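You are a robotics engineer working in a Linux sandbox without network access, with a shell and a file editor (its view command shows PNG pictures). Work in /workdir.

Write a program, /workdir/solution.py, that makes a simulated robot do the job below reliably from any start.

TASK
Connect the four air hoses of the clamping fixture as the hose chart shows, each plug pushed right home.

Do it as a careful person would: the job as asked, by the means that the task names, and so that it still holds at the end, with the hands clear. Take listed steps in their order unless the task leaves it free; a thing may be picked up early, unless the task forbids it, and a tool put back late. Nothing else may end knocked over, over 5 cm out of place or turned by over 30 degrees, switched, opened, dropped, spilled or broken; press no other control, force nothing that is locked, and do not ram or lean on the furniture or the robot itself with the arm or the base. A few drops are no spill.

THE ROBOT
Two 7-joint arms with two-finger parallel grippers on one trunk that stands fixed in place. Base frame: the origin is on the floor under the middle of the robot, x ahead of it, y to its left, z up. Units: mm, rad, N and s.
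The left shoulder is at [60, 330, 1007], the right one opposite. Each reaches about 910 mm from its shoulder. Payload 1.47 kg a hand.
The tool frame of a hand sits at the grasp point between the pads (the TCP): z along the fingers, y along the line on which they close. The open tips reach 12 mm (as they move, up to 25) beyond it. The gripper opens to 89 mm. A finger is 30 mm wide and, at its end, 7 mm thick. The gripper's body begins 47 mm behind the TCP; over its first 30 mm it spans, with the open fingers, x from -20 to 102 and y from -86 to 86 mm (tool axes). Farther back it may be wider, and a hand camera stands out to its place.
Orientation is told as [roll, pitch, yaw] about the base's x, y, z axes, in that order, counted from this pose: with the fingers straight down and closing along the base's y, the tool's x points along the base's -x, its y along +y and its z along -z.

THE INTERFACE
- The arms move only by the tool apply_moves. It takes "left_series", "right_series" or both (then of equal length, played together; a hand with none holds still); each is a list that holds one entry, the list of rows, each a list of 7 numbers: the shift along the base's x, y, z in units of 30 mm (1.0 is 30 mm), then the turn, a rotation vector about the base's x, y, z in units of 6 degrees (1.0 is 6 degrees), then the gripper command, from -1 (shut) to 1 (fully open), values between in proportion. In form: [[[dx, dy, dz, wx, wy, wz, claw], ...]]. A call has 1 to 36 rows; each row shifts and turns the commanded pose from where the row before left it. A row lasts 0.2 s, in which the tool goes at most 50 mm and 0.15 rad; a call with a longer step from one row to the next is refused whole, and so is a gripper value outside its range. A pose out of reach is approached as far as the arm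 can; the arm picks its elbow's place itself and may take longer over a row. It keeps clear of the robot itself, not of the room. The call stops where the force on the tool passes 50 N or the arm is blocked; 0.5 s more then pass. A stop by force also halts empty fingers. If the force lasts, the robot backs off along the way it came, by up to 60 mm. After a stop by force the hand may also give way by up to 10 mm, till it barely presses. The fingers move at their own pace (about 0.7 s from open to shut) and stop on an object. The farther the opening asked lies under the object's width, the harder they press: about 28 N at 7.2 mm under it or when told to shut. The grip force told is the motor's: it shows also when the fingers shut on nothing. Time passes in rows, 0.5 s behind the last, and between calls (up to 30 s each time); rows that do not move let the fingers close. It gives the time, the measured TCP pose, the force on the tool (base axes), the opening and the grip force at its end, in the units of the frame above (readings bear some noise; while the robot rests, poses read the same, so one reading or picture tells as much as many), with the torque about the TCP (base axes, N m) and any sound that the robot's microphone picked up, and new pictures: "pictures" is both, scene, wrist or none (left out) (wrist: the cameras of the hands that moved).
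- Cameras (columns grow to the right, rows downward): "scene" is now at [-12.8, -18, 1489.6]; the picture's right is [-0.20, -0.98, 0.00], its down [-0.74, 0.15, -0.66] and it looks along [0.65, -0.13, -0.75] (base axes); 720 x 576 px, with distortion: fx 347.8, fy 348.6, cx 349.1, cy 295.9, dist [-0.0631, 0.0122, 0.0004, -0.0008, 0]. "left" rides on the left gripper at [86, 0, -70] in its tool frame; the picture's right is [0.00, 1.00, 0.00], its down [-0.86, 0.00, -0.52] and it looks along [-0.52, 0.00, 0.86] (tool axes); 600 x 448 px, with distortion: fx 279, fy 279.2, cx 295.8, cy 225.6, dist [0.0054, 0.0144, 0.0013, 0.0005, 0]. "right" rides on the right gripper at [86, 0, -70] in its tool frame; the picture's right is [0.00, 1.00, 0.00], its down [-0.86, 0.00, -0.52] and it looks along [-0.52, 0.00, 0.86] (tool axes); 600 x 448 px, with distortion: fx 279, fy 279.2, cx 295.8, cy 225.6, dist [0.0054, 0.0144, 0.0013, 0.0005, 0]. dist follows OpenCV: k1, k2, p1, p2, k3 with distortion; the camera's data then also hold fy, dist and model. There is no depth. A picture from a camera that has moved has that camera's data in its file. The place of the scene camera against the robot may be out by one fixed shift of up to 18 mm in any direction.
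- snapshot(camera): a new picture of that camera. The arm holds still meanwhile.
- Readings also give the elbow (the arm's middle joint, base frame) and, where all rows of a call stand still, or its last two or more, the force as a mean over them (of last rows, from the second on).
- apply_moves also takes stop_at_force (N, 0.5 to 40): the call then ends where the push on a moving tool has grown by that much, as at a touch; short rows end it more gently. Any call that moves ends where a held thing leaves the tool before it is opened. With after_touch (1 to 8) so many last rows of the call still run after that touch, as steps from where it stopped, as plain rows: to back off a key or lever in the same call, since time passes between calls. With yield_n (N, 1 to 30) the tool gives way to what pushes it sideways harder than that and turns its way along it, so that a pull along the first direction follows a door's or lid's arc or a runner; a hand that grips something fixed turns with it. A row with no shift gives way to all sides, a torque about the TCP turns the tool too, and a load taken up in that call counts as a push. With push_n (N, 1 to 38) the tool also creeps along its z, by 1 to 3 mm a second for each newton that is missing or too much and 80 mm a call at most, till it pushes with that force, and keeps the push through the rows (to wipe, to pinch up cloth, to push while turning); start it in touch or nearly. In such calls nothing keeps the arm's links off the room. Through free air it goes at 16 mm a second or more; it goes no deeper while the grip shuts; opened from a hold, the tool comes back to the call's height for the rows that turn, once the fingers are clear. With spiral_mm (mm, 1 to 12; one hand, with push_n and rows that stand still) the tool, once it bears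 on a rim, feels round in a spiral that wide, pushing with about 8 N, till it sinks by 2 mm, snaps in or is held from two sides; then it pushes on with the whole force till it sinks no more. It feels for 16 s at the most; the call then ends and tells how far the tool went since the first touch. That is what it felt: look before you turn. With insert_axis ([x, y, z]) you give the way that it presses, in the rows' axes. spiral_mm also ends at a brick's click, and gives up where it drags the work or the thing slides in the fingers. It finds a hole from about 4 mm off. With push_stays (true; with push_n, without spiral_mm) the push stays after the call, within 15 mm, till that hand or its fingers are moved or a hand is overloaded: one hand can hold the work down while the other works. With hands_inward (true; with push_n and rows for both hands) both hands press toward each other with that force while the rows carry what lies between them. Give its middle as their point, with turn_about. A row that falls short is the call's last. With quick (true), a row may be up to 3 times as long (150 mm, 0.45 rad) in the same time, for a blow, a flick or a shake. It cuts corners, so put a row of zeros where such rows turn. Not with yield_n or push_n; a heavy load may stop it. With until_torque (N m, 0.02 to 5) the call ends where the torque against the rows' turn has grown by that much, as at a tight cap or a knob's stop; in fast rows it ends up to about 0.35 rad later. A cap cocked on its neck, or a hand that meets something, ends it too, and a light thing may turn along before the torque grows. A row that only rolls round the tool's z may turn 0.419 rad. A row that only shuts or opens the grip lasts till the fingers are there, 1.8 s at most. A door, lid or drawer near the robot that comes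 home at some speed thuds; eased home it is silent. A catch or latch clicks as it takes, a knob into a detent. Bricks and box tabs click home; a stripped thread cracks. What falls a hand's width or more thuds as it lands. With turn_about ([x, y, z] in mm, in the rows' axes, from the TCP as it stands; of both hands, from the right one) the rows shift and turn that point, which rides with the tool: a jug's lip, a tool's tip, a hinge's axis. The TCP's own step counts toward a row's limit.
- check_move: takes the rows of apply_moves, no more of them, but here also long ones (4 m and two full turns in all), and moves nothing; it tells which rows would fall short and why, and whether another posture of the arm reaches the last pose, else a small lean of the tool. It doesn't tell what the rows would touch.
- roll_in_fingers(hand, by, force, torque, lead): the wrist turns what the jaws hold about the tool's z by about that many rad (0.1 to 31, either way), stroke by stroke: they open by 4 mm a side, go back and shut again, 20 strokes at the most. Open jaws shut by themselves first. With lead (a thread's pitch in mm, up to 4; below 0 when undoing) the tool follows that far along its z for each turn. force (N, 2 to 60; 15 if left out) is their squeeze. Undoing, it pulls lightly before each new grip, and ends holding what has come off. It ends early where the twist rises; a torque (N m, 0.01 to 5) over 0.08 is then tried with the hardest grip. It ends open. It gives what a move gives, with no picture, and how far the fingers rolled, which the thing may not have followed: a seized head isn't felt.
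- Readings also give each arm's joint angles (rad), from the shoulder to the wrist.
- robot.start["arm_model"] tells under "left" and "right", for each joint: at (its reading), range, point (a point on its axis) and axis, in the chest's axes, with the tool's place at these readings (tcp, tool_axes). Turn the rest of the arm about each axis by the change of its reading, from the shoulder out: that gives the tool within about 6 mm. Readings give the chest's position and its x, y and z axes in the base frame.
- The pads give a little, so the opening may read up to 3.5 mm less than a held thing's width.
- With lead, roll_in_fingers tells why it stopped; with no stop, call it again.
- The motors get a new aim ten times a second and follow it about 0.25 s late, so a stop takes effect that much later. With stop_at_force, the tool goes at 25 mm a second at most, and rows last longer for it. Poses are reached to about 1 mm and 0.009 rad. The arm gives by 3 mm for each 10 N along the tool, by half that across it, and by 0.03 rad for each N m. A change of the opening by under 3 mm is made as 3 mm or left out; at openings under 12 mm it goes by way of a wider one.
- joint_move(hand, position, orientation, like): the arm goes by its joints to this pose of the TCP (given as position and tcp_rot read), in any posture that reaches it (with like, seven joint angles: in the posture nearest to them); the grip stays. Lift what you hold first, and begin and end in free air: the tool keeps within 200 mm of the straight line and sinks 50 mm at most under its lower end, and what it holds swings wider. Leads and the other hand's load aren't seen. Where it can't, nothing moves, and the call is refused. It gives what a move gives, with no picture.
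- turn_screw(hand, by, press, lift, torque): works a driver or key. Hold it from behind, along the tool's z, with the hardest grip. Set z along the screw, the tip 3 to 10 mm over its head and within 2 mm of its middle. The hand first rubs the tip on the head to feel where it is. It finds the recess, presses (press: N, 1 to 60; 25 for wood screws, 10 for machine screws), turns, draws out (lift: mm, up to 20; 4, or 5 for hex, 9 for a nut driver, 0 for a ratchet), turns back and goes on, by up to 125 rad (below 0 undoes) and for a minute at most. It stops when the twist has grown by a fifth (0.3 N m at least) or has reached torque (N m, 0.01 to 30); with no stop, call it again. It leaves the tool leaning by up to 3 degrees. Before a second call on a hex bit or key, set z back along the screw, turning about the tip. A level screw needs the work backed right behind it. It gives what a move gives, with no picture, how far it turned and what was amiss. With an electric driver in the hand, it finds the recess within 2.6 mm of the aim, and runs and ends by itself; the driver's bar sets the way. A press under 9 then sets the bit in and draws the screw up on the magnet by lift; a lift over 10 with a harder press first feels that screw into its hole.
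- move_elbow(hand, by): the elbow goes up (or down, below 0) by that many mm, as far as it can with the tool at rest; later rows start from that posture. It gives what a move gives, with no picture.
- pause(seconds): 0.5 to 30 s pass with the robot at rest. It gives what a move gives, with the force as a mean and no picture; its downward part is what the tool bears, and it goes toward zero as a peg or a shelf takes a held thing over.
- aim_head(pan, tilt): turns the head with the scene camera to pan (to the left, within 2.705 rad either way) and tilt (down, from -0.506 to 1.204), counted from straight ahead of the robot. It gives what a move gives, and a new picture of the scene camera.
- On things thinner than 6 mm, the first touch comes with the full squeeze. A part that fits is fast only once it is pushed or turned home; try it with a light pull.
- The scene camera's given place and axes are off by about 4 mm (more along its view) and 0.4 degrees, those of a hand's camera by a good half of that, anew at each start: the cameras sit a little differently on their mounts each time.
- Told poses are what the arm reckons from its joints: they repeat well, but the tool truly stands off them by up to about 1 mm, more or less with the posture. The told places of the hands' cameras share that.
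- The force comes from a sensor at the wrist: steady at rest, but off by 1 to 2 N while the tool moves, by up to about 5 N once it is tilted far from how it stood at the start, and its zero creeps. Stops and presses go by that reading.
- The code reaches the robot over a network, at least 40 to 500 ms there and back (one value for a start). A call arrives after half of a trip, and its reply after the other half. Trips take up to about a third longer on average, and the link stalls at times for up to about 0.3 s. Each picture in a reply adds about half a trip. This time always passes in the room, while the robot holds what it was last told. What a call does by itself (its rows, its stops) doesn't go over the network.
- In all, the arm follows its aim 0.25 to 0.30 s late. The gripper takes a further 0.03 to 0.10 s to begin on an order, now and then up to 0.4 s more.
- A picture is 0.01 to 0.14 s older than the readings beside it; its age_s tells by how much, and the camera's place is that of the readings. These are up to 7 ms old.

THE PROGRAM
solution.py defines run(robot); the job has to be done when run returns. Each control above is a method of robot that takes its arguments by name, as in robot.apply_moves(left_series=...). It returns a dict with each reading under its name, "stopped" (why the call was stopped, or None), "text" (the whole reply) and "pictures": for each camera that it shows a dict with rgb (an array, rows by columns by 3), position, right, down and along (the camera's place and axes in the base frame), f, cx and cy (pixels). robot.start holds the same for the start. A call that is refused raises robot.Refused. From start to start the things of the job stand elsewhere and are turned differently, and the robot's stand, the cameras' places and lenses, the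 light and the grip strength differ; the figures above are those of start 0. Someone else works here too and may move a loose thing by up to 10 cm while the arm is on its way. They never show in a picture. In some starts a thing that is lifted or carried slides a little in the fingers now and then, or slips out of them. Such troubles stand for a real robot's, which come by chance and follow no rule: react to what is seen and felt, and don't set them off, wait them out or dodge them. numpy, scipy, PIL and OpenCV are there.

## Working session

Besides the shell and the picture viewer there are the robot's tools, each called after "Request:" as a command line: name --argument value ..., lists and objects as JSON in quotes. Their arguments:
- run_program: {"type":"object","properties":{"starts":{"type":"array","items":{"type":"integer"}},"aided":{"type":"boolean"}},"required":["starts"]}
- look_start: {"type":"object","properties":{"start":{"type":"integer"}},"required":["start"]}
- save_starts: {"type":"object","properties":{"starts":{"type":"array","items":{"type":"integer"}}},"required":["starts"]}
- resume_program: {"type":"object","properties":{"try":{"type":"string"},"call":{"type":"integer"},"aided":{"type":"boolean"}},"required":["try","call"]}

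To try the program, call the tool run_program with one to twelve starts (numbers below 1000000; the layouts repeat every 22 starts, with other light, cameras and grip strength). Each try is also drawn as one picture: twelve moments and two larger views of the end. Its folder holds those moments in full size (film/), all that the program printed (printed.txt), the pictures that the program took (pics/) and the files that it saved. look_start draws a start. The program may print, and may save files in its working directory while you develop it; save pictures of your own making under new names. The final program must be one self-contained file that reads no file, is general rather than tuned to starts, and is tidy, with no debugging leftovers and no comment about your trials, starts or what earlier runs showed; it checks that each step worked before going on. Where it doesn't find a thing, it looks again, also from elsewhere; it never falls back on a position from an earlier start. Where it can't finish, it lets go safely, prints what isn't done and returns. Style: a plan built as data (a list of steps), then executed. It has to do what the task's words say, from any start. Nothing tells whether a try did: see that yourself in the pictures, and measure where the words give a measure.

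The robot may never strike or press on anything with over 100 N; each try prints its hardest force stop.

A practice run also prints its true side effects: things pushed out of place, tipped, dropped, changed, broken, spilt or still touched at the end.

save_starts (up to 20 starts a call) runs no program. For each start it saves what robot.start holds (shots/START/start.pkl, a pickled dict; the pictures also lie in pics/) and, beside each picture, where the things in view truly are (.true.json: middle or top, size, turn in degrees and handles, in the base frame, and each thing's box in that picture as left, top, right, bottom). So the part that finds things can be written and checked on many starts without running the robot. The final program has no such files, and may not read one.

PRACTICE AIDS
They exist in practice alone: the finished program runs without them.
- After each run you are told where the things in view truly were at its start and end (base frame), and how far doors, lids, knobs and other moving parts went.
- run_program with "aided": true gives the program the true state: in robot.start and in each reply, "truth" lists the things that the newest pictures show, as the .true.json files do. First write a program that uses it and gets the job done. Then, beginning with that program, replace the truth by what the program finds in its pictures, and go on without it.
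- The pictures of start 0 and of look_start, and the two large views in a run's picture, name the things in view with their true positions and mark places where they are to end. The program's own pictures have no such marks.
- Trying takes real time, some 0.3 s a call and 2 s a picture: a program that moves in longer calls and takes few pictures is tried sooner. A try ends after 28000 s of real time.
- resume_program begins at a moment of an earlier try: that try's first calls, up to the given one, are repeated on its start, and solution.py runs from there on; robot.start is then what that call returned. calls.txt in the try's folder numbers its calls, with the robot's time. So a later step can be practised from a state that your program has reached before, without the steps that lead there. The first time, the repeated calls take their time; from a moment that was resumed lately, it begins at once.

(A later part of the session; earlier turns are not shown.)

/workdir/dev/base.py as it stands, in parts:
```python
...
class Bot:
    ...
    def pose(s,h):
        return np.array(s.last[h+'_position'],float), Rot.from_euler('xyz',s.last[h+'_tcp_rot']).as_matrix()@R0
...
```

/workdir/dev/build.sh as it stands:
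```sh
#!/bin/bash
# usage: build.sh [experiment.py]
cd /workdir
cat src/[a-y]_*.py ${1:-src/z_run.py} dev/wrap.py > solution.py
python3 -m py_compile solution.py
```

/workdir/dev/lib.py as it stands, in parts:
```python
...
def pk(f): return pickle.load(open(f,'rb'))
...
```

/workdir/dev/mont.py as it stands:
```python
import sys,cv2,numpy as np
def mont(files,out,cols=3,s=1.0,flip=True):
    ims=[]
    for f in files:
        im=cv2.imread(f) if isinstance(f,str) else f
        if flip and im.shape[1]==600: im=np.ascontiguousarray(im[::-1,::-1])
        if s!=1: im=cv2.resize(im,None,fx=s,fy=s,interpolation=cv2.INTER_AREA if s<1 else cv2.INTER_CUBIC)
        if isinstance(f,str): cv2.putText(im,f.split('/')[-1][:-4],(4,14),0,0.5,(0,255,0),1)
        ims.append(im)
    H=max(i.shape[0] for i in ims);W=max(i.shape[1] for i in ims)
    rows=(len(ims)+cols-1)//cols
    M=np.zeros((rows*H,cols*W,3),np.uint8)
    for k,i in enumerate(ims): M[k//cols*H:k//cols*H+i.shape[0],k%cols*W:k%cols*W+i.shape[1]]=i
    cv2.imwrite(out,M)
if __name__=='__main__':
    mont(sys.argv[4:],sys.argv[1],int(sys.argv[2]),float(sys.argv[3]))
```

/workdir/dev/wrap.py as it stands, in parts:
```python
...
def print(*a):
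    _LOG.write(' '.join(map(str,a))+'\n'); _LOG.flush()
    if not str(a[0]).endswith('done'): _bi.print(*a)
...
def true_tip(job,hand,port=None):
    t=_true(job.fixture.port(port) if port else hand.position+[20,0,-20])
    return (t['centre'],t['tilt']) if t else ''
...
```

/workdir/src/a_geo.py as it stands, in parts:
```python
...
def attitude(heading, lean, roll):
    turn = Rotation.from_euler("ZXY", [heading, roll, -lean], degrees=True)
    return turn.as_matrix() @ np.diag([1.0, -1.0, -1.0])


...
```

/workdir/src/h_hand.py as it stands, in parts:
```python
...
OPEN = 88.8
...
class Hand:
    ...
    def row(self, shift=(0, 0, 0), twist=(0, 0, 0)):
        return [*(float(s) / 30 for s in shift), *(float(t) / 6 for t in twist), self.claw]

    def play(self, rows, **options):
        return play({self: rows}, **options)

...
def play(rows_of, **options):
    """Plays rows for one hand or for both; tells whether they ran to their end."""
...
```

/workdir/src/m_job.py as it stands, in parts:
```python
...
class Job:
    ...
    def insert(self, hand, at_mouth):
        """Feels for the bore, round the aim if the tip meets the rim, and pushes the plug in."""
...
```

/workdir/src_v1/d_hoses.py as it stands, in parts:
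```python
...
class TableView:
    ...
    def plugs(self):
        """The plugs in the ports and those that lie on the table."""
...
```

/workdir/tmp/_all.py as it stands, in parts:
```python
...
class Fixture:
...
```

```bash
cd /workdir
ls -la --time-style=full-iso runs/023_start0/{028*,dbg.txt,film.png} runs/023_start17/{dbg.txt,film.png} 2>/dev/null; ls -la --time-style=full-iso runs/023_start0/*survey.png runs/023_start17/*survey.png | awk '{print $7,$9}' | sed -n '1p;2p;20p;30p;40p'; grep -v '     press' runs/023_start0/dbg.txt | cut -c1-210 | head -120
```

```text
-rw-r--r-- 1 agent agent   15649 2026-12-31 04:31:42.834233713 +0000 runs/023_start0/dbg.txt
-rw-r--r-- 1 agent agent 1515059 1970-01-01 00:00:00.000000000 +0000 runs/023_start0/film.png
-rw-r--r-- 1 agent agent   33349 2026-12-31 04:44:21.274265702 +0000 runs/023_start17/dbg.txt
-rw-r--r-- 1 agent agent 1525591 1970-01-01 00:00:00.000000000 +0000 runs/023_start17/film.png
04:10:55.658181109 runs/023_start0/024_survey.png
04:12:49.430185908 runs/023_start0/058_survey.png
04:29:39.078228493 runs/023_start0/423_survey.png
04:20:08.634204432 runs/023_start17/246_survey.png
04:26:34.858220723 runs/023_start17/392_survey.png
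  [3] Fixture(middle=array([ 682.1, -123.1,  784.8]), heading=np.float64(0.3081290155990408))
find the fixture and read the chart: done
  [8] cam left [-0.5  2.8 -0.4] 0.90
  [11] touch 1.38
  [12] table 738.99
gauge the left hand: done
  [16] cam right [-1.   2.  -0.7] 0.92
  [19] touch 0.70
  [20] table 739.69
gauge the right hand: done
  [24] survey b (-87,289,91):98-(-75,-145,-87):97 c2 | b (-184,32,89):98-(-193,-406,-90):98 c1 | y (-148,-21,-90):92-(-143,414,89):91 c4 | y (-90,158,80):87-(-166,-274,-100):95 c5
make room for plug 1: done
make room for plug 4: done
make room for plug 2: done
make room for plug 3: done
  [28] hover [ -75.3 -150.3] -88.10 m 0.98 vs survey [5.  0.3 0. ] room 71.41 true-seen [-0.8 -0.5  0.3] 90
  [32] touch 0.40
  [34] grip 16.00
  [36] mouth 1 0.50 4.05 0.89
  [36] held right slide -0.09 side 0.14 m 0.96 gap 16.00 true-seen [-0.4 -0.7 -1.6] z 786.00 90
  [40] enter 0 0 6.27 [-0.4  0.3 -1.2] ([666.0, -54.0, 785.0], 95)
  [55] short -0.25 0.48 0.97 ([675.0, -54.0, 787.0], 90)
blue plug into port 1: done
  [58] survey b 1:97-(-70,360,81):98 c3 | b (-184,31,88):98-(-193,-406,-91):97 c2 | y (-165,-259,-99):93-(-133,177,88):95 c9 | y (-148,-22,-90):83-(-143,413,89):91 c6
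  [62] hover [-186.6   31.5] 89.32 m 0.98 vs survey [-0.5  2.   0. ] room 24.59 true-seen [-0.4 -1.7  0.3] 90
  [66] touch 0.70
  [68] grip 16.00
  [70] mouth 3 -0.03 3.90 0.90
  [70] held right slide 0.36 side 0.35 m 0.96 gap 16.00 true-seen [-0.4 -0.1 -1.5] z 786.00 90
  [74] enter 0 0 3.04 [ 0.4 -0.5 -0.2] ([663.0, -142.0, 787.0], 91)
  [89] short -0.48 -0.04 0.97 ([675.0, -142.0, 787.0], 89)
blue plug into port 3: done
  [92] survey b (-70,361,80):98-1:97 c3 | b 3:95-(-199,-365,-96):98 c4 | y (-132,177,88):95-(-165,-259,-98):92 c11 | y (-148,-22,-90):83-(-143,414,90):90 c6
  [96] drag right 40 24 [-146.7  -81.5  -44.2] [-70.   0.   0.   0.   0.   0.] [-2.   0.2  0. ] 0.643141
  [100] touch 0.51
yellow plug into port 4: the plug had to be laid free
  [113] survey b (-68,367,72):98-1:97 c3 | b 3:95-(-199,-351,-90):98 c3 | y (-143,414,89):91-(-153,-21,-93):92 c4 | y (-176,-256,-71):94-(-144,166,67):78 c8
  [117] hover [-152.9  -25. ] -93.00 m 0.90 vs survey [3.3 0.8 0. ] room 48.27 true-seen [ 0.2 -1.4  0.3] 90
  [121] touch 0.50
  [123] grip 16.00
  [125] mouth 2 0.28 3.93 0.89
  [125] held right slide -0.64 side 0.12 m 0.89 gap 16.00 true-seen [-0.2 -0.  -1.7] z 786.00 90
  [129] enter 0 0 5.12 [ 0.1  0.5 -1.2] ([665.0, -97.0, 786.0], 93)
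  [148] short -0.91 0.11 0.91 ([675.0, -98.0, 787.0], 90)
yellow plug into port 2: done
  [151] survey b (-68,368,67):98-1:97 c9 | b 3:95-(-199,-351,-90):98 c4 | y (-149,373,81):94-2:87 c5 | y (-168,-254,-68):95-(-145,166,78):74 c9
  [155] drag right 11 24 [-166.3   82.1  -44.2] [-60.6  35.    0.    0.    0.    0. ] [-2.   0.3  0. ] 0.70783675
  [159] touch 0.71
yellow plug into port 4: the plug had to be laid free
  [168] survey b 1:97-(-68,368,67):98 c9 | b 3:95-(-200,-350,-90):98 c3 | y 2:87-(-149,371,80):94 c6 | y (-207,198,74):95-(-174,-224,-75):87 c7
  [174] drag left 4 24 [-220.8  153.7  -44.2] [-12.5  21.7   0.    0.    0.    0. ] [ 0.5 -0.1 -0. ] 0.8022313
  [178] touch 0.21
yellow plug into port 4: the plug had to be laid free
  [187] survey b (-68,368,67):98-1:97 c10 | b 3:95-(-201,-350,-90):98 c3 | y 2:87-(-149,371,80):94 c6 | y (-222,221,76):94-(-179,-204,-77):84 c8
  [193] drag left 4 24 [-234.8  176.9  -44.2] [ 0. 25.  0.  0.  0.  0.] [ 0.5 -0.1 -0. ] 0.82899225
  [197] touch 0.21
yellow plug into port 4: the plug had to be laid free
  [206] survey b (-68,368,67):98-1:97 c10 | b (-201,-346,-90):98-3:95 c3 | y (-150,371,80):95-2:87 c6 | y (-180,-184,-83):80-(-228,245,83):91 c9
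  [212] drag left 4 24 [-235.1  198.2  -44.2] [ 0. 25.  0.  0.  0.  0.] [ 0.5 -0.  -0. ] 0.7610408
  [216] touch 0.41
yellow plug into port 4: the plug had to be laid free
  [225] survey b 1:97-(-68,368,66):98 c10 | b (-201,-344,-89):98-3:95 c3 | y (-150,371,81):94-2:88 c6 | y (-172,-158,-82):81-(-234,275,90):97 c7
  [231] drag left 4 24 [-235.3  229.1  -44.2] [ 0. 25.  0.  0.  0.  0.] [-0.5 -0.   0. ] 0.6289199
  [235] touch 0.31
yellow plug into port 4: the plug had to be laid free
  [244] survey b 1:97-(-67,369,67):98 c10 | b (-201,-344,-89):97-3:95 c3 | y 2:87-(-149,372,80):95 c5 | y (-161,-126,-77):80-(-238,303,96):95 c6
  [250] drag left 4 24 [-233.   259.2  -44.2] [12.5 21.7  0.   0.   0.   0. ] [-2.5 -0.3  0. ] 0.67138666
  [254] touch 0.11
yellow plug into port 4: the plug had to be laid free
  [263] survey b (-68,369,66):98-1:97 c10 | b (-201,-343,-90):98-3:95 c3 | y 2:88-(-149,372,81):94 c6
  [266] survey b (-67,369,66):98-1:95 c10 | b (-202,-343,-90):98-3:92 c4 | y 2:85-(-149,372,80):96 c6
  [269] survey b (-68,368,67):98-1:97 c10 | b (-201,-343,-90):97-3:96 c3 | y (-149,371,81):93-2:88 c5
yellow plug into port 4: a loose yellow hose is not in view
  [272] survey b (-67,370,66):98-1:93 c11 | b (-202,-343,-90):97-3:89 c6 | y (-229,324,100):96-(-165,-91,-81):70 c10 | y (4,4,-1):85-(-149,372,80):96 c9 | y 2:82-? c-1
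  [276] hover [-66.7 368.6] 67.29 m 0.98 vs survey [-1.  -1.6  0. ] room 61.77 true-seen [ 1.  -0.2  0.3] 90
  [280] touch 0.20
  [282] grip 16.00
  [284] mouth B -0.92 1.71 0.82
  [284] held left slide 2.29 side -0.81 m 0.92 gap 16.00 true-seen [-0.   0.8 -1.2] z 786.00 90
  [288] enter 0 0 7.17 [-0.1 -0.2 -1.5] ([665.0, 45.0, 786.0], 92)
  [305] short -1.48 -0.02 0.96 ([675.0, 45.0, 787.0], 90)
blue plug into port B: done
  [308] survey b B:97-1:93 c9 | b 3:89-(-202,-343,-90):97 c6 | y (-229,324,100):95-(-164,-92,-81):69 c10 | y (5,2,-1):85-(-166,323,73):97 c8 | y 2:81-? c-1
  [312] hover [-203.  -345.7] -90.01 m 0.99 vs survey [ 2.3 -0.6  0. ] room 99.00 true-seen [-0.9 -1.   0.3] 90
  [316] touch 0.30
  [318] grip 15.60
  [320] mouth C -0.36 4.78 0.84
  [320] held right slide -1.06 side -0.17 m 0.94 gap 15.60 true-seen [ 0.1 -0.2 -1. ] z 787.00 90
  [324] enter 0 0 3.40 [-1.5 -0.1  0.3] ([664.0, -285.0, 787.0], 91)
  [341] short -0.28 -0.08 0.98 ([675.0, -285.0, 787.0], 89)
blue plug into port C: done
  [344] survey b B:97-1:93 c9 | b 3:89-C:96 c7 | y (-166,323,73):97-(5,3,0):85 c8 | y (-233,323,101):94-(-167,-104,-82):88 c6 | y 2:81-? c-1
  [346] rake right 36 -188.50 106.88 110.00
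  [350] touch -0.54
yellow plug into port D: the plug had to be drawn from the fixture
  [357] survey b B:96-1:93 c5 | b 3:88-C:96 c7 | y (-233,323,94):94-(-167,-104,-82):89 c6 | y (5,3,-1):85-(-177,309,62):96 c8 | y 2:81-? c-1
  [359] rake right 38 -201.63 106.21 110.00
  [363] touch -0.44
yellow plug into port D: the plug had to be drawn from the fixture
  [370] survey b 1:94-B:97 c6 | b C:96-3:89 c7 | y 2:83-(-182,305,63):96 c6 | y (-233,323,91):94-(-167,-105,-82):88 c6
  [374] hover [-183.3  304.7] 63.76 m 0.95 vs survey [-1.2  0.1  0. ] room 29.40 true-seen [ 0.7 -0.6  0.3] 90
  [378] touch 0.10
  [380] grip 16.00
  [382] mouth A -0.48 2.59 0.87
  [382] held left slide 1.15 side -0.62 m 0.83 gap 16.00 true-seen [-0.1  0.8 -0.2] z 787.00 90
  [386] enter 0 0 4.89 [-1.  -0.3 -0.2] ([663.0, 142.0, 787.0], 91)
  [403] short -1.21 -0.42 0.93 ([675.0, 142.0, 787.0], 89)
yellow plug into port A: done
  [406] survey b B:97-1:94 c11 | b 3:89-C:96 c7 | y (-233,323,91):94-(-167,-104,-82):88 c6 | y (5,3,-1):85-A:93 c8 | y 2:81-? c-1
  [410] drag right 11 24 [-183.6  -26.   -44.2] [-50.  -86.6   0.    0.    0.    0. ] [-0.9 -0.3  0. ] 0.70980275
  [414] touch 0.61
yellow plug into port D: the plug had to be laid free
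  [423] survey b 1:94-B:97 c11 | b C:96-3:89 c7 | y A:93-(5,3,-1):85 c8 | y 2:82-? c-1
  [426] survey b B:98-1:97 c9 | b 3:95-C:98 c4 | y 2:87-A:93 c7 | y (-261,237,88):88-(-212,-189,-71):88 c11
  [430] hover [-212.9 -196.3] -71.53 m 0.92 vs survey [ 6.  -2.3  0. ] room 64.24 true-seen [ 0.1 -1.3  0.3] 90
  [434] touch 0.30
  [436] grip 16.00
  [438] mouth D -1.38 3.91 0.80
  [438] held right slide 0.05 side 0.01 m 0.89 gap 15.60 true-seen [-0.6 -0.4 -1.1] z 786.00 90
  [442] enter 0 0 3.78 [-0.1 -0.2 -0.1] ([663.0, -382.0, 786.0], 92)
```

```bash
cd /workdir && python3 dev/mont.py tmp/a.png 3 0.7 $(ls runs/023_start0/*survey.png | head -24)
```

```text
(no output)
```

View /workdir/tmp/a.png

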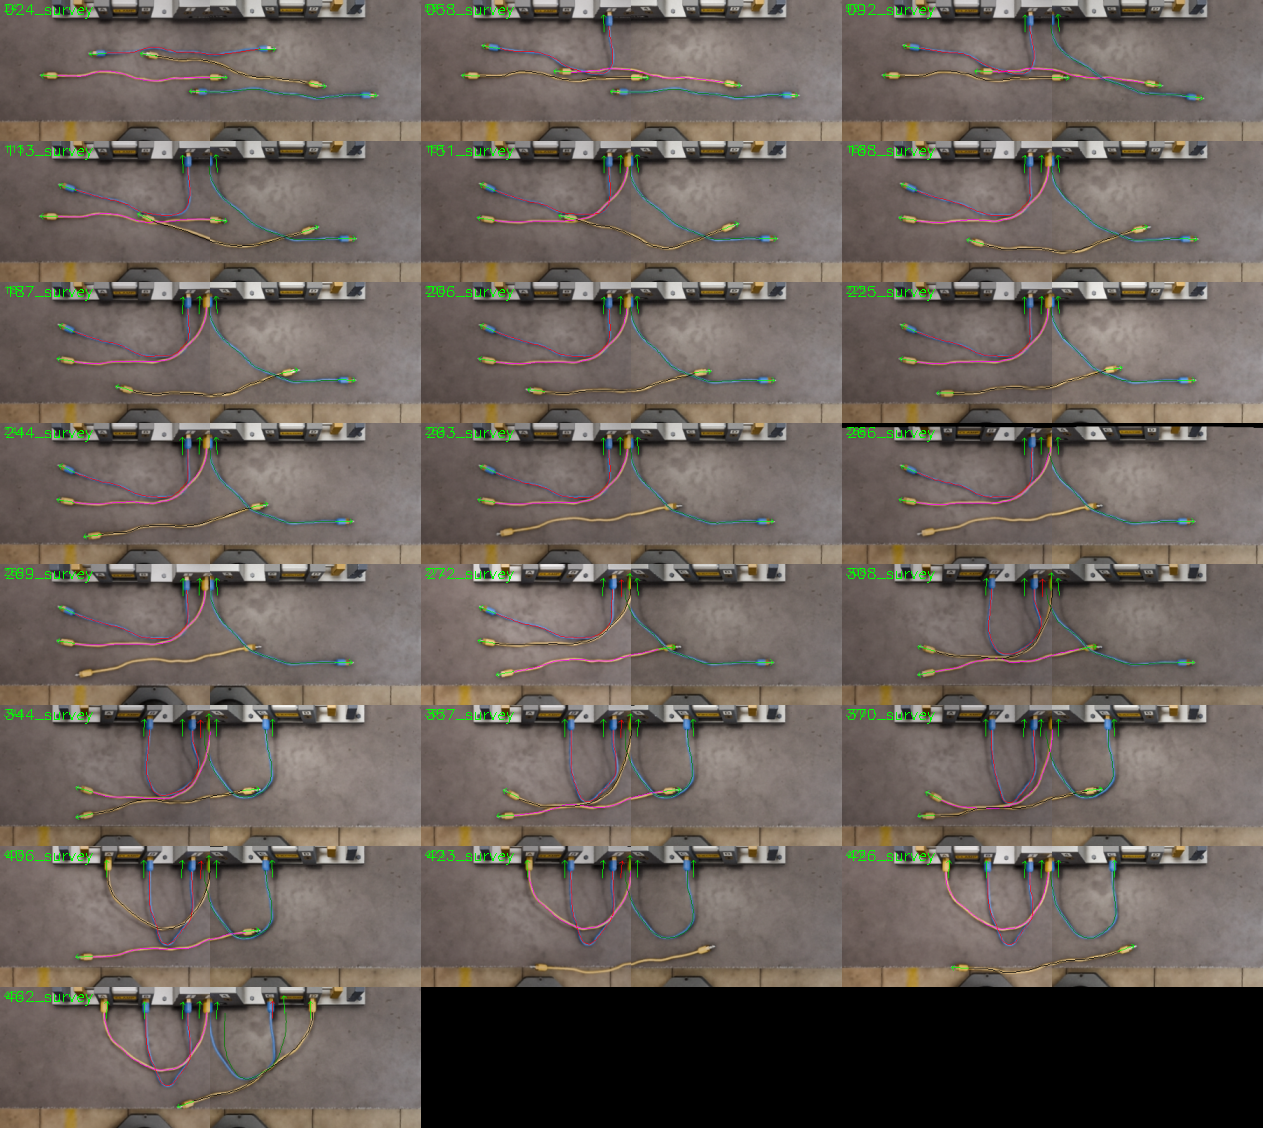

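```bash
cd /workdir && cat > tmp/t.py <<'E'
import sys; sys.path.insert(0,'dev')
from lib import *
L=pk('runs/023_start0/log.pkl')
for i in (169,170,171,188,189):
    n,kw,r=L[i-1]; print(i,n,{k:np.array(v).round(1).tolist() for k,v in kw.items()},{k:v for k,v in r.items() if k not in('truth',) and not k.startswith(('left_','right_','chest','head'))})
E
python3 tmp/t.py | cut -c1-1100; grep -v '     press' runs/023_start17/dbg.txt | grep -v survey | cut -c1-170 | head -130
```

```text
169 check_move {'right_series': [[[0.1, 6.3, -3.6, -0.0, -0.0, 6.2, 1.0], [0.1, 6.3, -3.6, -0.0, -0.0, 6.2, 1.0], [0.0, 0.0, -3.8, 0.0, 0.0, 0.0, 1.0], [3.5, -4.1, 0.7, -0.0, -0.0, -6.2, 1.0], [3.5, -4.1, 0.7, 0.0, -0.0, -6.2, 1.0]]]} {'stopped': None, 'right hand would fall short': 'row 2 (row 2: the arm would meet the other arm; short by 16.0 mm and 0.052 rad; another posture of the arm reaches the last pose)'}
170 check_move {'left_series': [[[0.1, -0.3, -3.6, -0.0, -0.0, 6.2, 1.0], [0.1, -0.3, -3.6, -0.0, -0.0, 6.2, 1.0], [0.0, 0.0, -3.8, 0.0, 0.0, 0.0, 1.0], [3.5, -4.1, 0.7, 0.0, -0.0, -6.2, 1.0], [3.5, -4.1, 0.7, 0.0, 0.0, -6.2, 1.0]]]} {'stopped': None, 'left hand would fall short': 'row 5 (row 5: the arm is stretched; short by 32.0 mm and 0.122 rad; no clear posture reaches the last pose from here; it does with the tool turned by [-0.349, -0.367, -0.122] rad about the base axes)'}
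171 check_move {'left_series': [[[-0.0, -0.8, -3.7, -0.6, 1.6, 6.2, 1.0], [-0.0, -0.8, -3.7, -1.4, 0.9, 6.2, 1.0], [0.0, 0.0, -3.8, 0.0, 0.0, 0.0, 1.0], [-0.4, 0.7, 0.0, 0.0, 0.0, 0.0, 1.0]]]} {'stopped': None, 'every row is in reach': ''}
188 check_move {'right_series': [[[-0.2, 6.7, -3.6, 0.0, -0.0, 6.3, 1.0], [-0.2, 6.7, -3.6, 0.0, 0.0, 6.3, 1.0], [0.0, 0.0, -3.8, 0.0, 0.0, 0.0, 1.0], [3.8, -4.5, 0.7, -0.0, -0.0, -6.3, 1.0], [3.8, -4.5, 0.7, 0.0, 0.0, -6.3, 1.0]]]} {'stopped': None, 'right hand would fall short': 'row 2, 3 (row 2: the arm would meet the other arm; short by 49.0 mm and 0.14 rad; another posture of the arm reaches the last pose)'}
189 check_move {'left_series': [[[-0.1, 0.0, -3.6, 0.0, -0.0, 6.3, 1.0], [-0.1, 0.0, -3.6, 0.0, -0.0, 6.3, 1.0], [0.0, 0.0, -3.8, 0.0, 0.0, 0.0, 1.0], [3.8, -4.5, 0.7, -0.0, 0.0, -6.3, 1.0], [3.8, -4.5, 0.7, 0.0, -0.0, -6.3, 1.0]]]} {'stopped': None, 'left hand would fall short': 'row 5 (row 5: the arm is stretched; short by 32.0 mm and 0.105 rad; no clear posture reaches the last pose from here; it does with the tool turned by [-0.349, -0.367, -0.122] rad about the base axes)'}
  [3] Fixture(middle=array([681.2, -72.1, 784.3]), heading=np.float64(-0.05597595994994219))
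find the fixture and read the chart: done
gauge the left hand: the left camera does not show its fingers
  [12] cam left [0.8 0.4 0.6] 0.82
  [15] touch 1.80
  [16] table 738.89
gauge the left hand: done
  [20] cam right [-0.8 -0.2 -0.6] 0.93
  [23] touch -0.50
  [24] table 738.39
gauge the right hand: done
  [32] drag right 6 24 [-73.    3.7 -44.2] [-12.5 -21.7   0.    0.    0.    0. ] [ 0.5  0.1 -0. ] 0.76049346
  [36] touch 7.61
  [37] touch 7.71
make room for plug 1: the fingers came down on something
make room for plug 1: done
  [48] rake right 4 -38.06 -33.91 83.79
  [52] touch -0.04
make room for plug 4: the plug had to be drawn from the fixture
make room for plug 4: done
make room for plug 2: done
make room for plug 3: done
  [67] touch 1.00
  [69] grip 16.10
  [71] mouth 2 0.78 3.07 0.89
  [71] held right slide 0.05 side 0.66 m 0.86 gap 16.10 true-seen [-0.4 -0.1  1.3] z 788.00 91
  [75] enter 0 0 5.96 [-1.  -0.6 -1. ] ([665.0, -47.0, 787.0], 90)
  [95] short 4.36 0.18 0.87 ([670.0, -48.0, 786.0], 93)
  [121] short 4.26 0.68 0.87 ([670.0, -49.0, 786.0], 93)
yellow plug into port 2: the plug in port 2 is not home
  [130] short 4.84 0.75 0.86 ([670.0, -49.0, 786.0], 93)
  [156] short 4.83 0.72 0.87 ([670.0, -49.0, 786.0], 93)
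yellow plug into port 2: the plug in port 2 is not home
  [165] short 4.13 0.73 0.86 ([670.0, -49.0, 786.0], 93)
  [190] short 4.10 0.84 0.87 ([671.0, -49.0, 786.0], 93)
yellow plug into port 2: the plug in port 2 is not home
  [199] short 4.64 0.84 0.87 ([671.0, -49.0, 786.0], 93)
  [225] short 3.73 0.65 0.86 ([671.0, -49.0, 786.0], 93)
yellow plug into port 2: the plug in port 2 is not home
  [233] drag right 16 22.57 [-121.8   68.4  -44.2] [-86.6 -50.    0.    0.    0.    0. ] [-1.   0.1 -0. ] 0.7587704
  [237] touch 0.71
blue plug into port 1: the plug had to be laid free
  [254] touch 0.90
  [256] grip 16.10
  [258] mouth 1 1.13 3.13 0.89
  [258] held right slide -0.11 side 0.16 m 0.95 gap 16.10 true-seen [ 0.1 -0.7 -0.2] z 787.00 90
  [262] enter 0 0 4.49 [-0.3  0.3  0.1] ([665.0, -4.0, 787.0], 90)
  [280] short 0.08 -0.18 0.96 ([675.0, -4.0, 787.0], 89)
blue plug into port 1: done
  [297] drag right 4 24 [-107.1  -36.3  -44.2] [ 12.5 -21.7   0.    0.    0.    0. ] [-2.  -0.2  0. ] 0.7547748
  [301] touch 1.01
yellow plug into port 4: the plug had to be laid free
  [324] touch 0.80
  [326] grip 16.10
  [328] mouth 4 1.06 3.08 0.88
  [328] held right slide 2.29 side 0.81 m 0.89 gap 16.10 true-seen [-0.8 -0.9  0.3] z 787.00 90
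  [332] enter 0 0 3.76 [ 0.2  0.3 -0.3] ([664.0, -136.0, 787.0], 90)
  [347] short -0.35 -0.20 0.91 ([674.0, -136.0, 787.0], 90)
yellow plug into port 4: done
  [364] touch 0.80
  [366] grip 16.10
  [368] mouth 3 1.29 2.72 0.90
  [368] held right slide 1.36 side 0.60 m 0.96 gap 16.10 true-seen [-0.5 -0.9 -0.5] z 786.00 90
  [372] enter 0 0 5.27 [-0.6  0.1 -1.6] ([665.0, -92.0, 786.0], 94)
  [389] short -0.35 -0.49 0.96 ([675.0, -92.0, 787.0], 90)
blue plug into port 3: done
  [403] short 3.98 1.15 0.87 ([671.0, -48.0, 786.0], 93)
  [427] short 3.72 1.23 0.88 ([671.0, -48.0, 786.0], 93)
yellow plug into port 2: the plug in port 2 is not home
  [442] short 3.84 1.21 0.87 ([671.0, -48.0, 786.0], 93)
  [466] short 4.06 1.56 0.87 ([671.0, -49.0, 786.0], 93)
yellow plug into port 2: the plug in port 2 is not home
  [481] short 3.69 1.28 0.87 ([671.0, -49.0, 786.0], 93)
  [505] short 4.14 -0.22 0.88 ([671.0, -47.0, 786.0], 93)
yellow plug into port 2: the plug in port 2 is not home
  [520] short 3.99 -0.44 0.88 ([671.0, -47.0, 786.0], 93)
  [524] STOPPED stopped in row 2 (right hand): the held thing left the tool; the commanded pose is now the measured one
  [545] short 3.90 -0.72 0.88 ([671.0, -47.0, 786.0], 93)
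yellow plug into port 2: the plug in port 2 is not home
  [563] touch 1.40
  [565] grip 15.70
  [566] carry stopped in row 14 (left hand): the held thing left the tool; the commanded pose is now the measured one 0.00 [ 0.3 -0.6  0.2]
blue plug into port B: the hose slipped out of the fingers
  [585] touch 1.40
  [587] grip 15.70
  [589] mouth B 2.95 2.01 0.75
  [589] held left slide -0.45 side -0.01 m 0.94 gap 15.70 true-seen [-0.6 -0.2 -0.1] z 787.00 90
  [593] enter 0 0 4.09 [-0.7 -0.  -0.8] ([665.0, 95.0, 787.0], 90)
  [607] short 1.82 -0.22 0.97 ([674.0, 95.0, 787.0], 90)
blue plug into port B: done
  [624] touch 0.80
  [626] grip 15.70
  [628] mouth C 1.34 3.94 0.84
  [628] held right slide -0.45 side 0.76 m 0.84 gap 15.70 true-seen [-0.1 -0.9  0.2] z 788.00 96
  [632] enter 0 0 1.32 [-0.4  0.  -0.1] ([661.0, -235.0, 787.0], 96)
  [641] enter 0 2.50 1.22 [-0.7 -0.1 -0.1] ([661.0, -235.0, 791.0], 98)
  [650] enter 0 -2.50 6.42 [-0.   0.8 -2.6] ([666.0, -235.0, 784.0], 98)
  [666] short 0.25 0.25 0.98 ([674.0, -235.0, 787.0], 89)
blue plug into port C: done
  [679] drag right 10 24 [ -71.1 -347.7  -44.2] [-12.5  21.7   0.  -30.    0.    0. ] [ 0.4  0.2 -0. ] 0.77642465
  [683] touch 0.91
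yellow plug into port D: the plug had to be drawn from the fixture
  [706] touch 0.80
  [708] grip 15.70
  [710] mouth D 1.33 3.37 0.78
  [710] held right slide -0.43 side 0.37 m 0.87 gap 15.70 true-seen [-0.6 -0.6 -0.3] z 787.00 90
  [714] enter 0 0 4.82 [-0.4  0.4 -0.4] ([664.0, -332.0, 787.0], 90)
  [731] short -0.65 -0.49 0.90 ([675.0, -332.0, 787.0], 89)
yellow plug into port D: done
yellow plug into port A: the hose from port 2 shows no free end
yellow plug into port A: the hose from port 2 shows no free end
yellow plug into port A: the hose from port 2 shows no free end
yellow plug into port A: the hose from port 2 shows no free end
yellow plug into port A: the hose from port 2 shows no free end
yellow plug into port A: the hose from port 2 shows no free end
yellow plug into port A: the hose from port 2 shows no free end
yellow plug into port A: the hose from port 2 shows no free end
Not done: the yellow hose from 2 to A.
```

```bash
cd /workdir && python3 dev/mont.py tmp/a.png 3 0.7 $(ls runs/023_start17/*survey.png | head -21)
```

```text
(no output)
```

View /workdir/tmp/a.png

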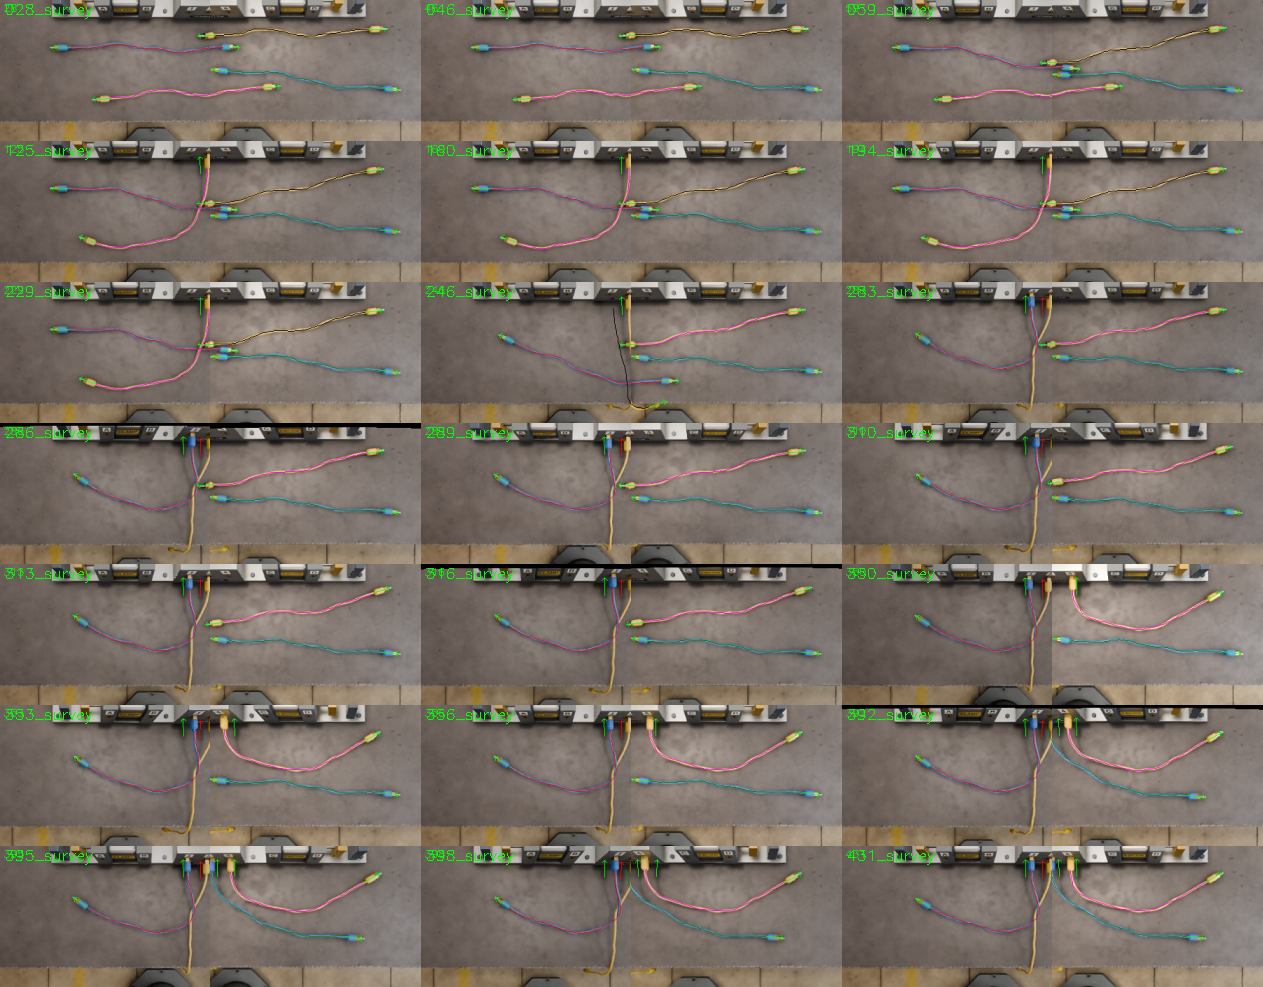

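```bash
cd /workdir && awk '/\[75\]/,/\[156\]/' runs/023_start17/dbg.txt | grep -v survey | cut -c1-170; echo; for r in 023_start0 023_start17; do grep -B1 SNAP runs/$r/dbg.txt | grep -v -e SNAP -e '^--' | cut -c1-120; echo; done
```

```text
  [75] enter 0 0 5.96 [-1.  -0.6 -1. ] ([665.0, -47.0, 787.0], 90)
  [76]      press 5.9 [-4.3 -0.8 -0.7] [ 2.1  0.  -0.3] ([665.0, -47.0, 787.0], 90)  
  [77]      press 6.1 [-7.9 -1.7  0.4] [ 3.9 -0.6 -0.3] ([665.0, -47.0, 787.0], 91)  
  [78]      press 9.0 [-6.2  0.2 -0.8] [ 3.  -1.6 -0.1] ([668.0, -48.0, 787.0], 90)  
  [79]      press 9.5 [-10.3   0.2   1.6] [ 4.5 -2.6 -0.3] ([669.0, -48.0, 787.0], 91)  
  [80]      press 9.7 [-11.7   0.4   1.3] [ 6.3 -3.6  0.4] ([669.0, -48.0, 787.0], 91)  
  [81]      press 10.0 [-13.7   1.5   1.1] [ 8.  -4.1  1.2] ([669.0, -48.0, 786.0], 92)  
  [82]      press 10.7 [-16.3   1.6   0.7] [ 9.3 -4.6  2.5] ([670.0, -48.0, 786.0], 92)  
  [83]      press 10.8 [-17.7   0.7  -0.5] [11.2 -4.8  3.9] ([670.0, -48.0, 786.0], 93)  
  [84]      press 11.2 [-21.2   0.6   0.8] [12.8 -5.5  4.2] ([670.0, -48.0, 786.0], 93)  
  [85]      press 12.9 [-22.1   0.7   1.1] [13.1 -6.   3.8] ([670.0, -48.0, 786.0], 93)  
  [86]      press 14.0 [-22.8   0.5   1. ] [14.  -6.5  4.4] ([670.0, -48.0, 786.0], 93)  
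  [87]      press 16.1 [-22.5   1.9   1.1] [13.9 -6.9  4.1] ([670.0, -48.0, 786.0], 93)  
  [88]      press 18.4 [-22.7   1.9   1.2] [13.6 -7.2  3.9] ([670.0, -48.0, 786.0], 93)  
  [89]      press 18.9 [-25.1   1.3   0.8] [15.1 -7.3  4.9] ([670.0, -48.0, 786.0], 93)  
  [90]      press 19.1 [-28.4   0.6   0.8] [16.9 -7.3  5.9] ([670.0, -48.0, 786.0], 93)  
  [95] short 4.36 0.18 0.87 ([670.0, -48.0, 786.0], 93)
  [101]      press 5.2 [-0.1 -0.1 -0.1] [ 0.6 -0.   0. ] ([670.0, -48.0, 786.0], 93)  
  [102]      press 7.5 [ 0.1  0.1 -0.1] [ 0.3 -0.6 -0.2] ([670.0, -48.0, 786.0], 93)  
  [103]      press 9.4 [-0.1  0.1 -0.3] [ 0.4 -0.1 -0.4] ([670.0, -48.0, 786.0], 93)  
  [104]      press 9.9 [-3.5 -0.2  0.8] [ 1.9 -0.2 -0.6] ([670.0, -48.0, 786.0], 93)  
  [105]      press 9.8 [-6.3 -1.   1.2] [ 4.  -0.9  1.1] ([670.0, -48.0, 786.0], 93)  
  [106]      press 10.0 [-10.   -0.5   0.9] [ 5.8 -2.   2.1] ([670.0, -48.0, 786.0], 93)  
  [107]      press 10.1 [-12.1   0.4   0.2] [ 7.7 -2.9  3.3] ([670.0, -48.0, 786.0], 93)  
  [108]      press 10.1 [-15.1   0.1   0.1] [ 9.7 -3.5  4.3] ([670.0, -48.0, 786.0], 93)  
  [109]      press 10.2 [-17.5   0.2  -1. ] [11.6 -4.1  5.2] ([670.0, -48.0, 786.0], 93)  
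  [110]      press 10.2 [-21.3  -0.7   0.2] [13.6 -4.6  5.6] ([670.0, -48.0, 786.0], 93)  
  [111]      press 10.2 [-23.3   0.2  -0.4] [15.6 -5.7  6.6] ([670.0, -48.0, 786.0], 93)  
  [112]      press 10.3 [-28.4  -0.2   0.2] [17.5 -6.4  7.2] ([670.0, -48.0, 786.0], 93)  
  [113]      press 10.4 [-31.7  -0.7   0.2] [19.4 -7.3  7.8] ([670.0, -48.0, 786.0], 93)  
  [114]      press 10.4 [-34.5  -0.3   0.9] [21.4 -8.4  8.7] ([670.0, -48.0, 786.0], 93)  
  [115]      press 10.4 [-36.4   0.    0. ] [23.4 -9.1 10.1] ([671.0, -48.0, 786.0], 93)  
  [116]      press 10.5 [-38.    1.    1.3] [25.3 -9.9 10.9] ([671.0, -48.0, 786.0], 93)  
  [121] short 4.26 0.68 0.87 ([670.0, -49.0, 786.0], 93)
yellow plug into port 2: the plug in port 2 is not home
  [130] short 4.84 0.75 0.86 ([670.0, -49.0, 786.0], 93)
  [136]      press 4.8 [0. 0. 0.] [ 1.   0.3 -0.3] ([670.0, -49.0, 786.0], 93)  
  [137]      press 7.1 [ 0.1 -0.1 -0.2] [ 0.7 -0.3  0. ] ([670.0, -49.0, 786.0], 93)  
  [138]      press 9.4 [ 0.  -0.  -0.4] [ 0.4  0.4 -0.2] ([670.0, -49.0, 786.0], 93)  
  [139]      press 10.2 [-2.3 -0.1  0.1] [ 1.6  0.2 -0.9] ([670.0, -49.0, 786.0], 93)  
  [140]      press 10.6 [-6.9 -1.3  1.6] [ 3.2 -0.2 -0.4] ([670.0, -48.0, 786.0], 93)  
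  [141]      press 10.8 [-9.6 -0.8  1.8] [ 5.  -1.3  0.3] ([670.0, -48.0, 786.0], 93)  
  [142]      press 11.0 [-11.7   0.3   1.2] [ 6.8 -2.2  1.3] ([670.0, -48.0, 786.0], 93)  
  [143]      press 11.0 [-14.9  -0.1   1.3] [ 8.8 -2.6  2.3] ([670.0, -49.0, 786.0], 93)  
  [144]      press 11.1 [-17.9   0.    1.4] [10.7 -3.3  3.5] ([670.0, -49.0, 786.0], 93)  
  [145]      press 11.2 [-21.   -0.3   1.5] [12.6 -3.9  4.8] ([670.0, -49.0, 786.0], 93)  
  [146]      press 11.2 [-23.2  -0.2  -0.1] [14.6 -4.4  6.3] ([670.0, -49.0, 786.0], 93)  
  [147]      press 11.3 [-26.3  -0.4  -0.1] [16.5 -5.2  7.2] ([670.0, -49.0, 786.0], 93)  
  [148]      press 11.6 [-28.3   0.6  -0.6] [18.2 -6.3  8.2] ([670.0, -49.0, 786.0], 93)  
  [149]      press 11.6 [-32.3  -0.4   0.8] [20.2 -6.5  8.8] ([670.0, -49.0, 786.0], 93)  
  [150]      press 11.7 [-35.5  -0.5   1. ] [22.1 -7.3 10. ] ([670.0, -49.0, 786.0], 93)  
  [151]      press 11.8 [-37.1   0.3   1.1] [24.  -8.1 11.3] ([670.0, -49.0, 786.0], 93)  
  [156] short 4.83 0.72 0.87 ([670.0, -49.0, 786.0], 93)

  [49]      press 14.0 [-17.    3.4  -0.4] [10.3 -7.8  1.7] ([673.0, -54.0, 787.0], 91)  
  [83]      press 10.9 [-18.2   1.1  -1.6] [10.1 -3.2  6.8] ([671.0, -142.0, 786.0], 92)  
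  [142]      press 14.1 [-29.5   0.5  -0.7] [17.  -4.9  7.6] ([671.0, -98.0, 786.0], 93)  
  [299]      press 13.6 [-26.7  -0.6   0.7] [15.6  8.5  3.8] ([671.0, 46.0, 786.0], 93)  
  [335]      press 10.9 [-28.2   0.    0. ] [14.5 -0.7  8.7] ([671.0, -285.0, 787.0], 90)  
  [397]      press 13.6 [-24.4   0.4  -1. ] [13.3  1.8  9.2] ([671.0, 142.0, 786.0], 93)  
  [453]      press 11.7 [-25.2   0.2  -2.1] [14.1  1.6  9.9] ([671.0, -382.0, 786.0], 92)  

  [274]      press 11.7 [-26.6   0.7   0.2] [16.8 -8.8  4.2] ([671.0, -4.0, 787.0], 89)  
  [341]      press 11.1 [-17.9  -1.   -2.2] [10.7 -1.4  8.2] ([671.0, -136.0, 787.0], 92)  
  [383]      press 12.6 [-29.4   1.1   0.8] [14.7 -4.9  5.4] ([671.0, -92.0, 786.0], 94)  
  [601]      press 9.1 [-20.1  -0.4   0.6] [11.   3.8  4.8] ([671.0, 95.0, 787.0], 90)  
  [660]      press 12.3 [-31.1  -0.3   0.9] [14.1  0.9  5.6] ([670.0, -235.0, 785.0], 95)  
  [725]      press 11.7 [-28.7  -0.7  -0.4] [15.1  2.5  8.7] ([671.0, -331.0, 787.0], 90)  
```

```bash
cd /workdir && cat > dev/x_press.py <<'E'

def run(robot):
    hand=Hand(robot,'right'); hand.claw=2*7/OPEN-1
    job=Job.__new__(Job); job.fixture=Fixture(np.array([683,-70,786.8]),0.0)
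    axes, start, held = job.fixture.axes, hand.position, attitude(*hand.pose[3:])
    lead, steer, twist, twisted = np.zeros((4, 3)); unloaded=hand.force; m0=np.array(robot.start['right_moment'])
    force=np.zeros(3); k=0
    for n in range(46):
        limit=30 if k<8 else 35 if k<16 else 45
        step = np.clip((limit+force[0])*.6,0,2) * (lead / lead[0] if lead[0] > 3 else np.array([1.0, 0, 0])) + steer
        before = hand.position
        hand.play([hand.row(step @ axes / 2, twist / 2)] * 2 + [hand.row()] * 2)
        lead, twisted = lead + step - axes @ (hand.position - before), twisted + twist
        force = axes @ (hand.force - unloaded)
        aim=np.zeros(3)
        if -force[0]>26:
            aim=np.array([(0,0,-3),(0,0,-6),(0,4,-3),(0,0,0),(0,-4,-3),(0,0,-6),(0,0,0),(0,0,3)][k%8]); k+=1
        steer = np.clip((force-aim) * [0, 0.5, 0.5], -3, 3)
        twist = Rotation.from_matrix(held @ attitude(*hand.pose[3:]).T).as_rotvec(degrees=True)
        _bi.print(hand.position,force,(100*(np.array(robot.log[-1][2]['right_moment'])-m0)).round(),lead,true_tip(job,hand),'SNAP' if hand.snapped else '',hand.stopped or '')
        if hand.snapped or hand.stopped: break
E
dev/build.sh dev/x_press.py
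```

```text
(no output)
```

Request:
resume_program --try "runs/023_start17" --call 100 --aided true

```text
start 17: the program ran to its end; ended at 209 s after 14 calls; force stops 0; side effects: airfx plug a is still touched; airfx yellow hose1 is still touched; picture: runs/024_start17/film.png
truly, at the start (base frame, mm): blue air hose middle [609.0, 93.0, 743.0]; blue hose plug middle [609.0, 313.0, 748.0], turned -180.0 degrees; blue hose plug middle [610.0, -127.0, 748.0], turned 0.0 degrees; yellow air hose middle [494.0, -12.0, 743.0]; yellow hose plug middle [478.0, 207.0, 748.0], turned 4.0 degrees; yellow hose plug middle [509.0, -232.0, 748.0], turned -175.0 degrees; blue air hose middle [526.0, -318.0, 743.0]; blue hose plug middle [551.0, -99.0, 748.0], turned 174.0 degrees; blue hose plug middle [502.0, -537.0, 748.0], turned -6.0 degrees; yellow air hose middle [647.0, -283.0, 743.0]; yellow hose plug middle [639.0, -63.0, 748.0], turned 2.0 degrees; yellow hose plug middle [655.0, -503.0, 748.0], turned -177.0 degrees
truly, at the end (base frame, mm): blue air hose middle [586.0, 95.0, 743.0]; blue hose plug middle [609.0, 313.0, 748.0], turned 0.0 degrees; blue hose plug middle [556.0, -123.0, 748.0], turned -5.0 degrees; yellow air hose middle [516.0, 48.0, 754.0]; yellow hose plug middle [478.0, 241.0, 748.0], turned -20.0 degrees; yellow hose plug middle [675.0, -48.0, 787.0], turned 32.0 degrees; blue air hose middle [524.0, -318.0, 744.0]; blue hose plug middle [539.0, -98.0, 748.0], turned -2.0 degrees; blue hose plug middle [500.0, -536.0, 748.0], turned 174.0 degrees; yellow air hose middle [609.0, -280.0, 743.0]; yellow hose plug middle [571.0, -63.0, 748.0], turned 1.0 degrees; yellow hose plug middle [655.0, -495.0,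 748.0], turned 8.0 degrees; hose chart middle [951.0, 50.0, 873.0], turned -79.0 degrees
[625.  -48.4 795.6] [-0.1 -0.1 -0.1] [ 0. -3.  0.] [ 0.5 -0.  -0.2] ([670.0, -48.0, 786.0], 93)  
[627.3 -47.7 795.7] [ 0.1  0.1 -0.1] [-3. -1.  0.] [ 0.2 -0.8 -0.4] ([670.0, -48.0, 786.0], 93)  
[629.4 -48.1 795.7] [-0.3  0.3 -0.2] [-3. -2.  0.] [ 0.1 -0.3 -0.4] ([670.0, -48.0, 786.0], 93)  
[631.  -48.1 795.5] [-3.7 -0.3  0.3] [-4.  3.  1.] [ 0.5 -0.2 -0.3] ([670.0, -48.0, 786.0], 93)  
[629.8 -48.  794.7] [-7.  -0.6  0.6] [ 0. 14. -1.] [ 3.7 -0.4  0.6] ([670.0, -48.0, 786.0], 93)  
[629.8 -47.7 794.6] [-10.5  -0.5   0.6] [-5. 17. -2.] [ 5.7 -1.3  1.4] ([670.0, -48.0, 786.0], 93)  
[629.8 -47.8 794.5] [-13.9  -1.    1.2] [-5. 22. -2.] [ 7.7 -1.9  2.2] ([670.0, -48.0, 786.0], 93)  
[629.9 -47.8 794.5] [-16.5  -1.3   0.8] [-3. 28. -2.] [ 9.6 -2.9  3.4] ([670.0, -48.0, 786.0], 93)  
[630.  -47.6 794.6] [-18.6  -0.1   0.1] [-2. 31.  0.] [11.5 -4.4  4.5] ([670.0, -48.0, 786.0], 93)  
[630.  -47.8 794.5] [-20.6   0.7  -0.5] [-1. 35.  1.] [13.5 -5.   5.4] ([670.0, -48.0, 786.0], 93)  
[630.  -47.8 794.4] [-24.6  -0.2   0.8] [ 3. 36.  1.] [15.5 -5.3  6. ] ([670.0, -48.0, 786.0], 93)  
[630.1 -47.7 794.5] [-28.8   0.1   0. ] [-2. 45. -1.] [17.4 -6.2  7.1] ([670.0, -48.0, 786.0], 93)  
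[630.2 -47.7 794.6] [-28.    0.6  -1.4] [-2. 46.  0.] [18.  -6.5  8.8] ([670.0, -48.0, 786.0], 93)  
[634.3 -47.9 797.2] [-22.4   2.4  -4.8] [ 2. 40.  5.] [15.1 -6.4  9.1] ([675.0, -48.0, 787.0], 89) SNAP
```

```bash
cd /workdir
ls runs/023_start17/pics | head -16; python3 dev/mont.py tmp/a.png 2 1 $(ls runs/023_start17/pics/*.png | sed -n '6,8p') $(ls runs/023_start0/pics/*.png | sed -n '6p')
```

```text
000_left.json
000_left.png
000_right.json
000_right.png
000_scene.json
000_scene.png
002_left.json
002_left.png
003_right.json
003_right.png
011_left.json
011_left.png
015_left.json
015_left.png
026_right.json
026_right.png
```

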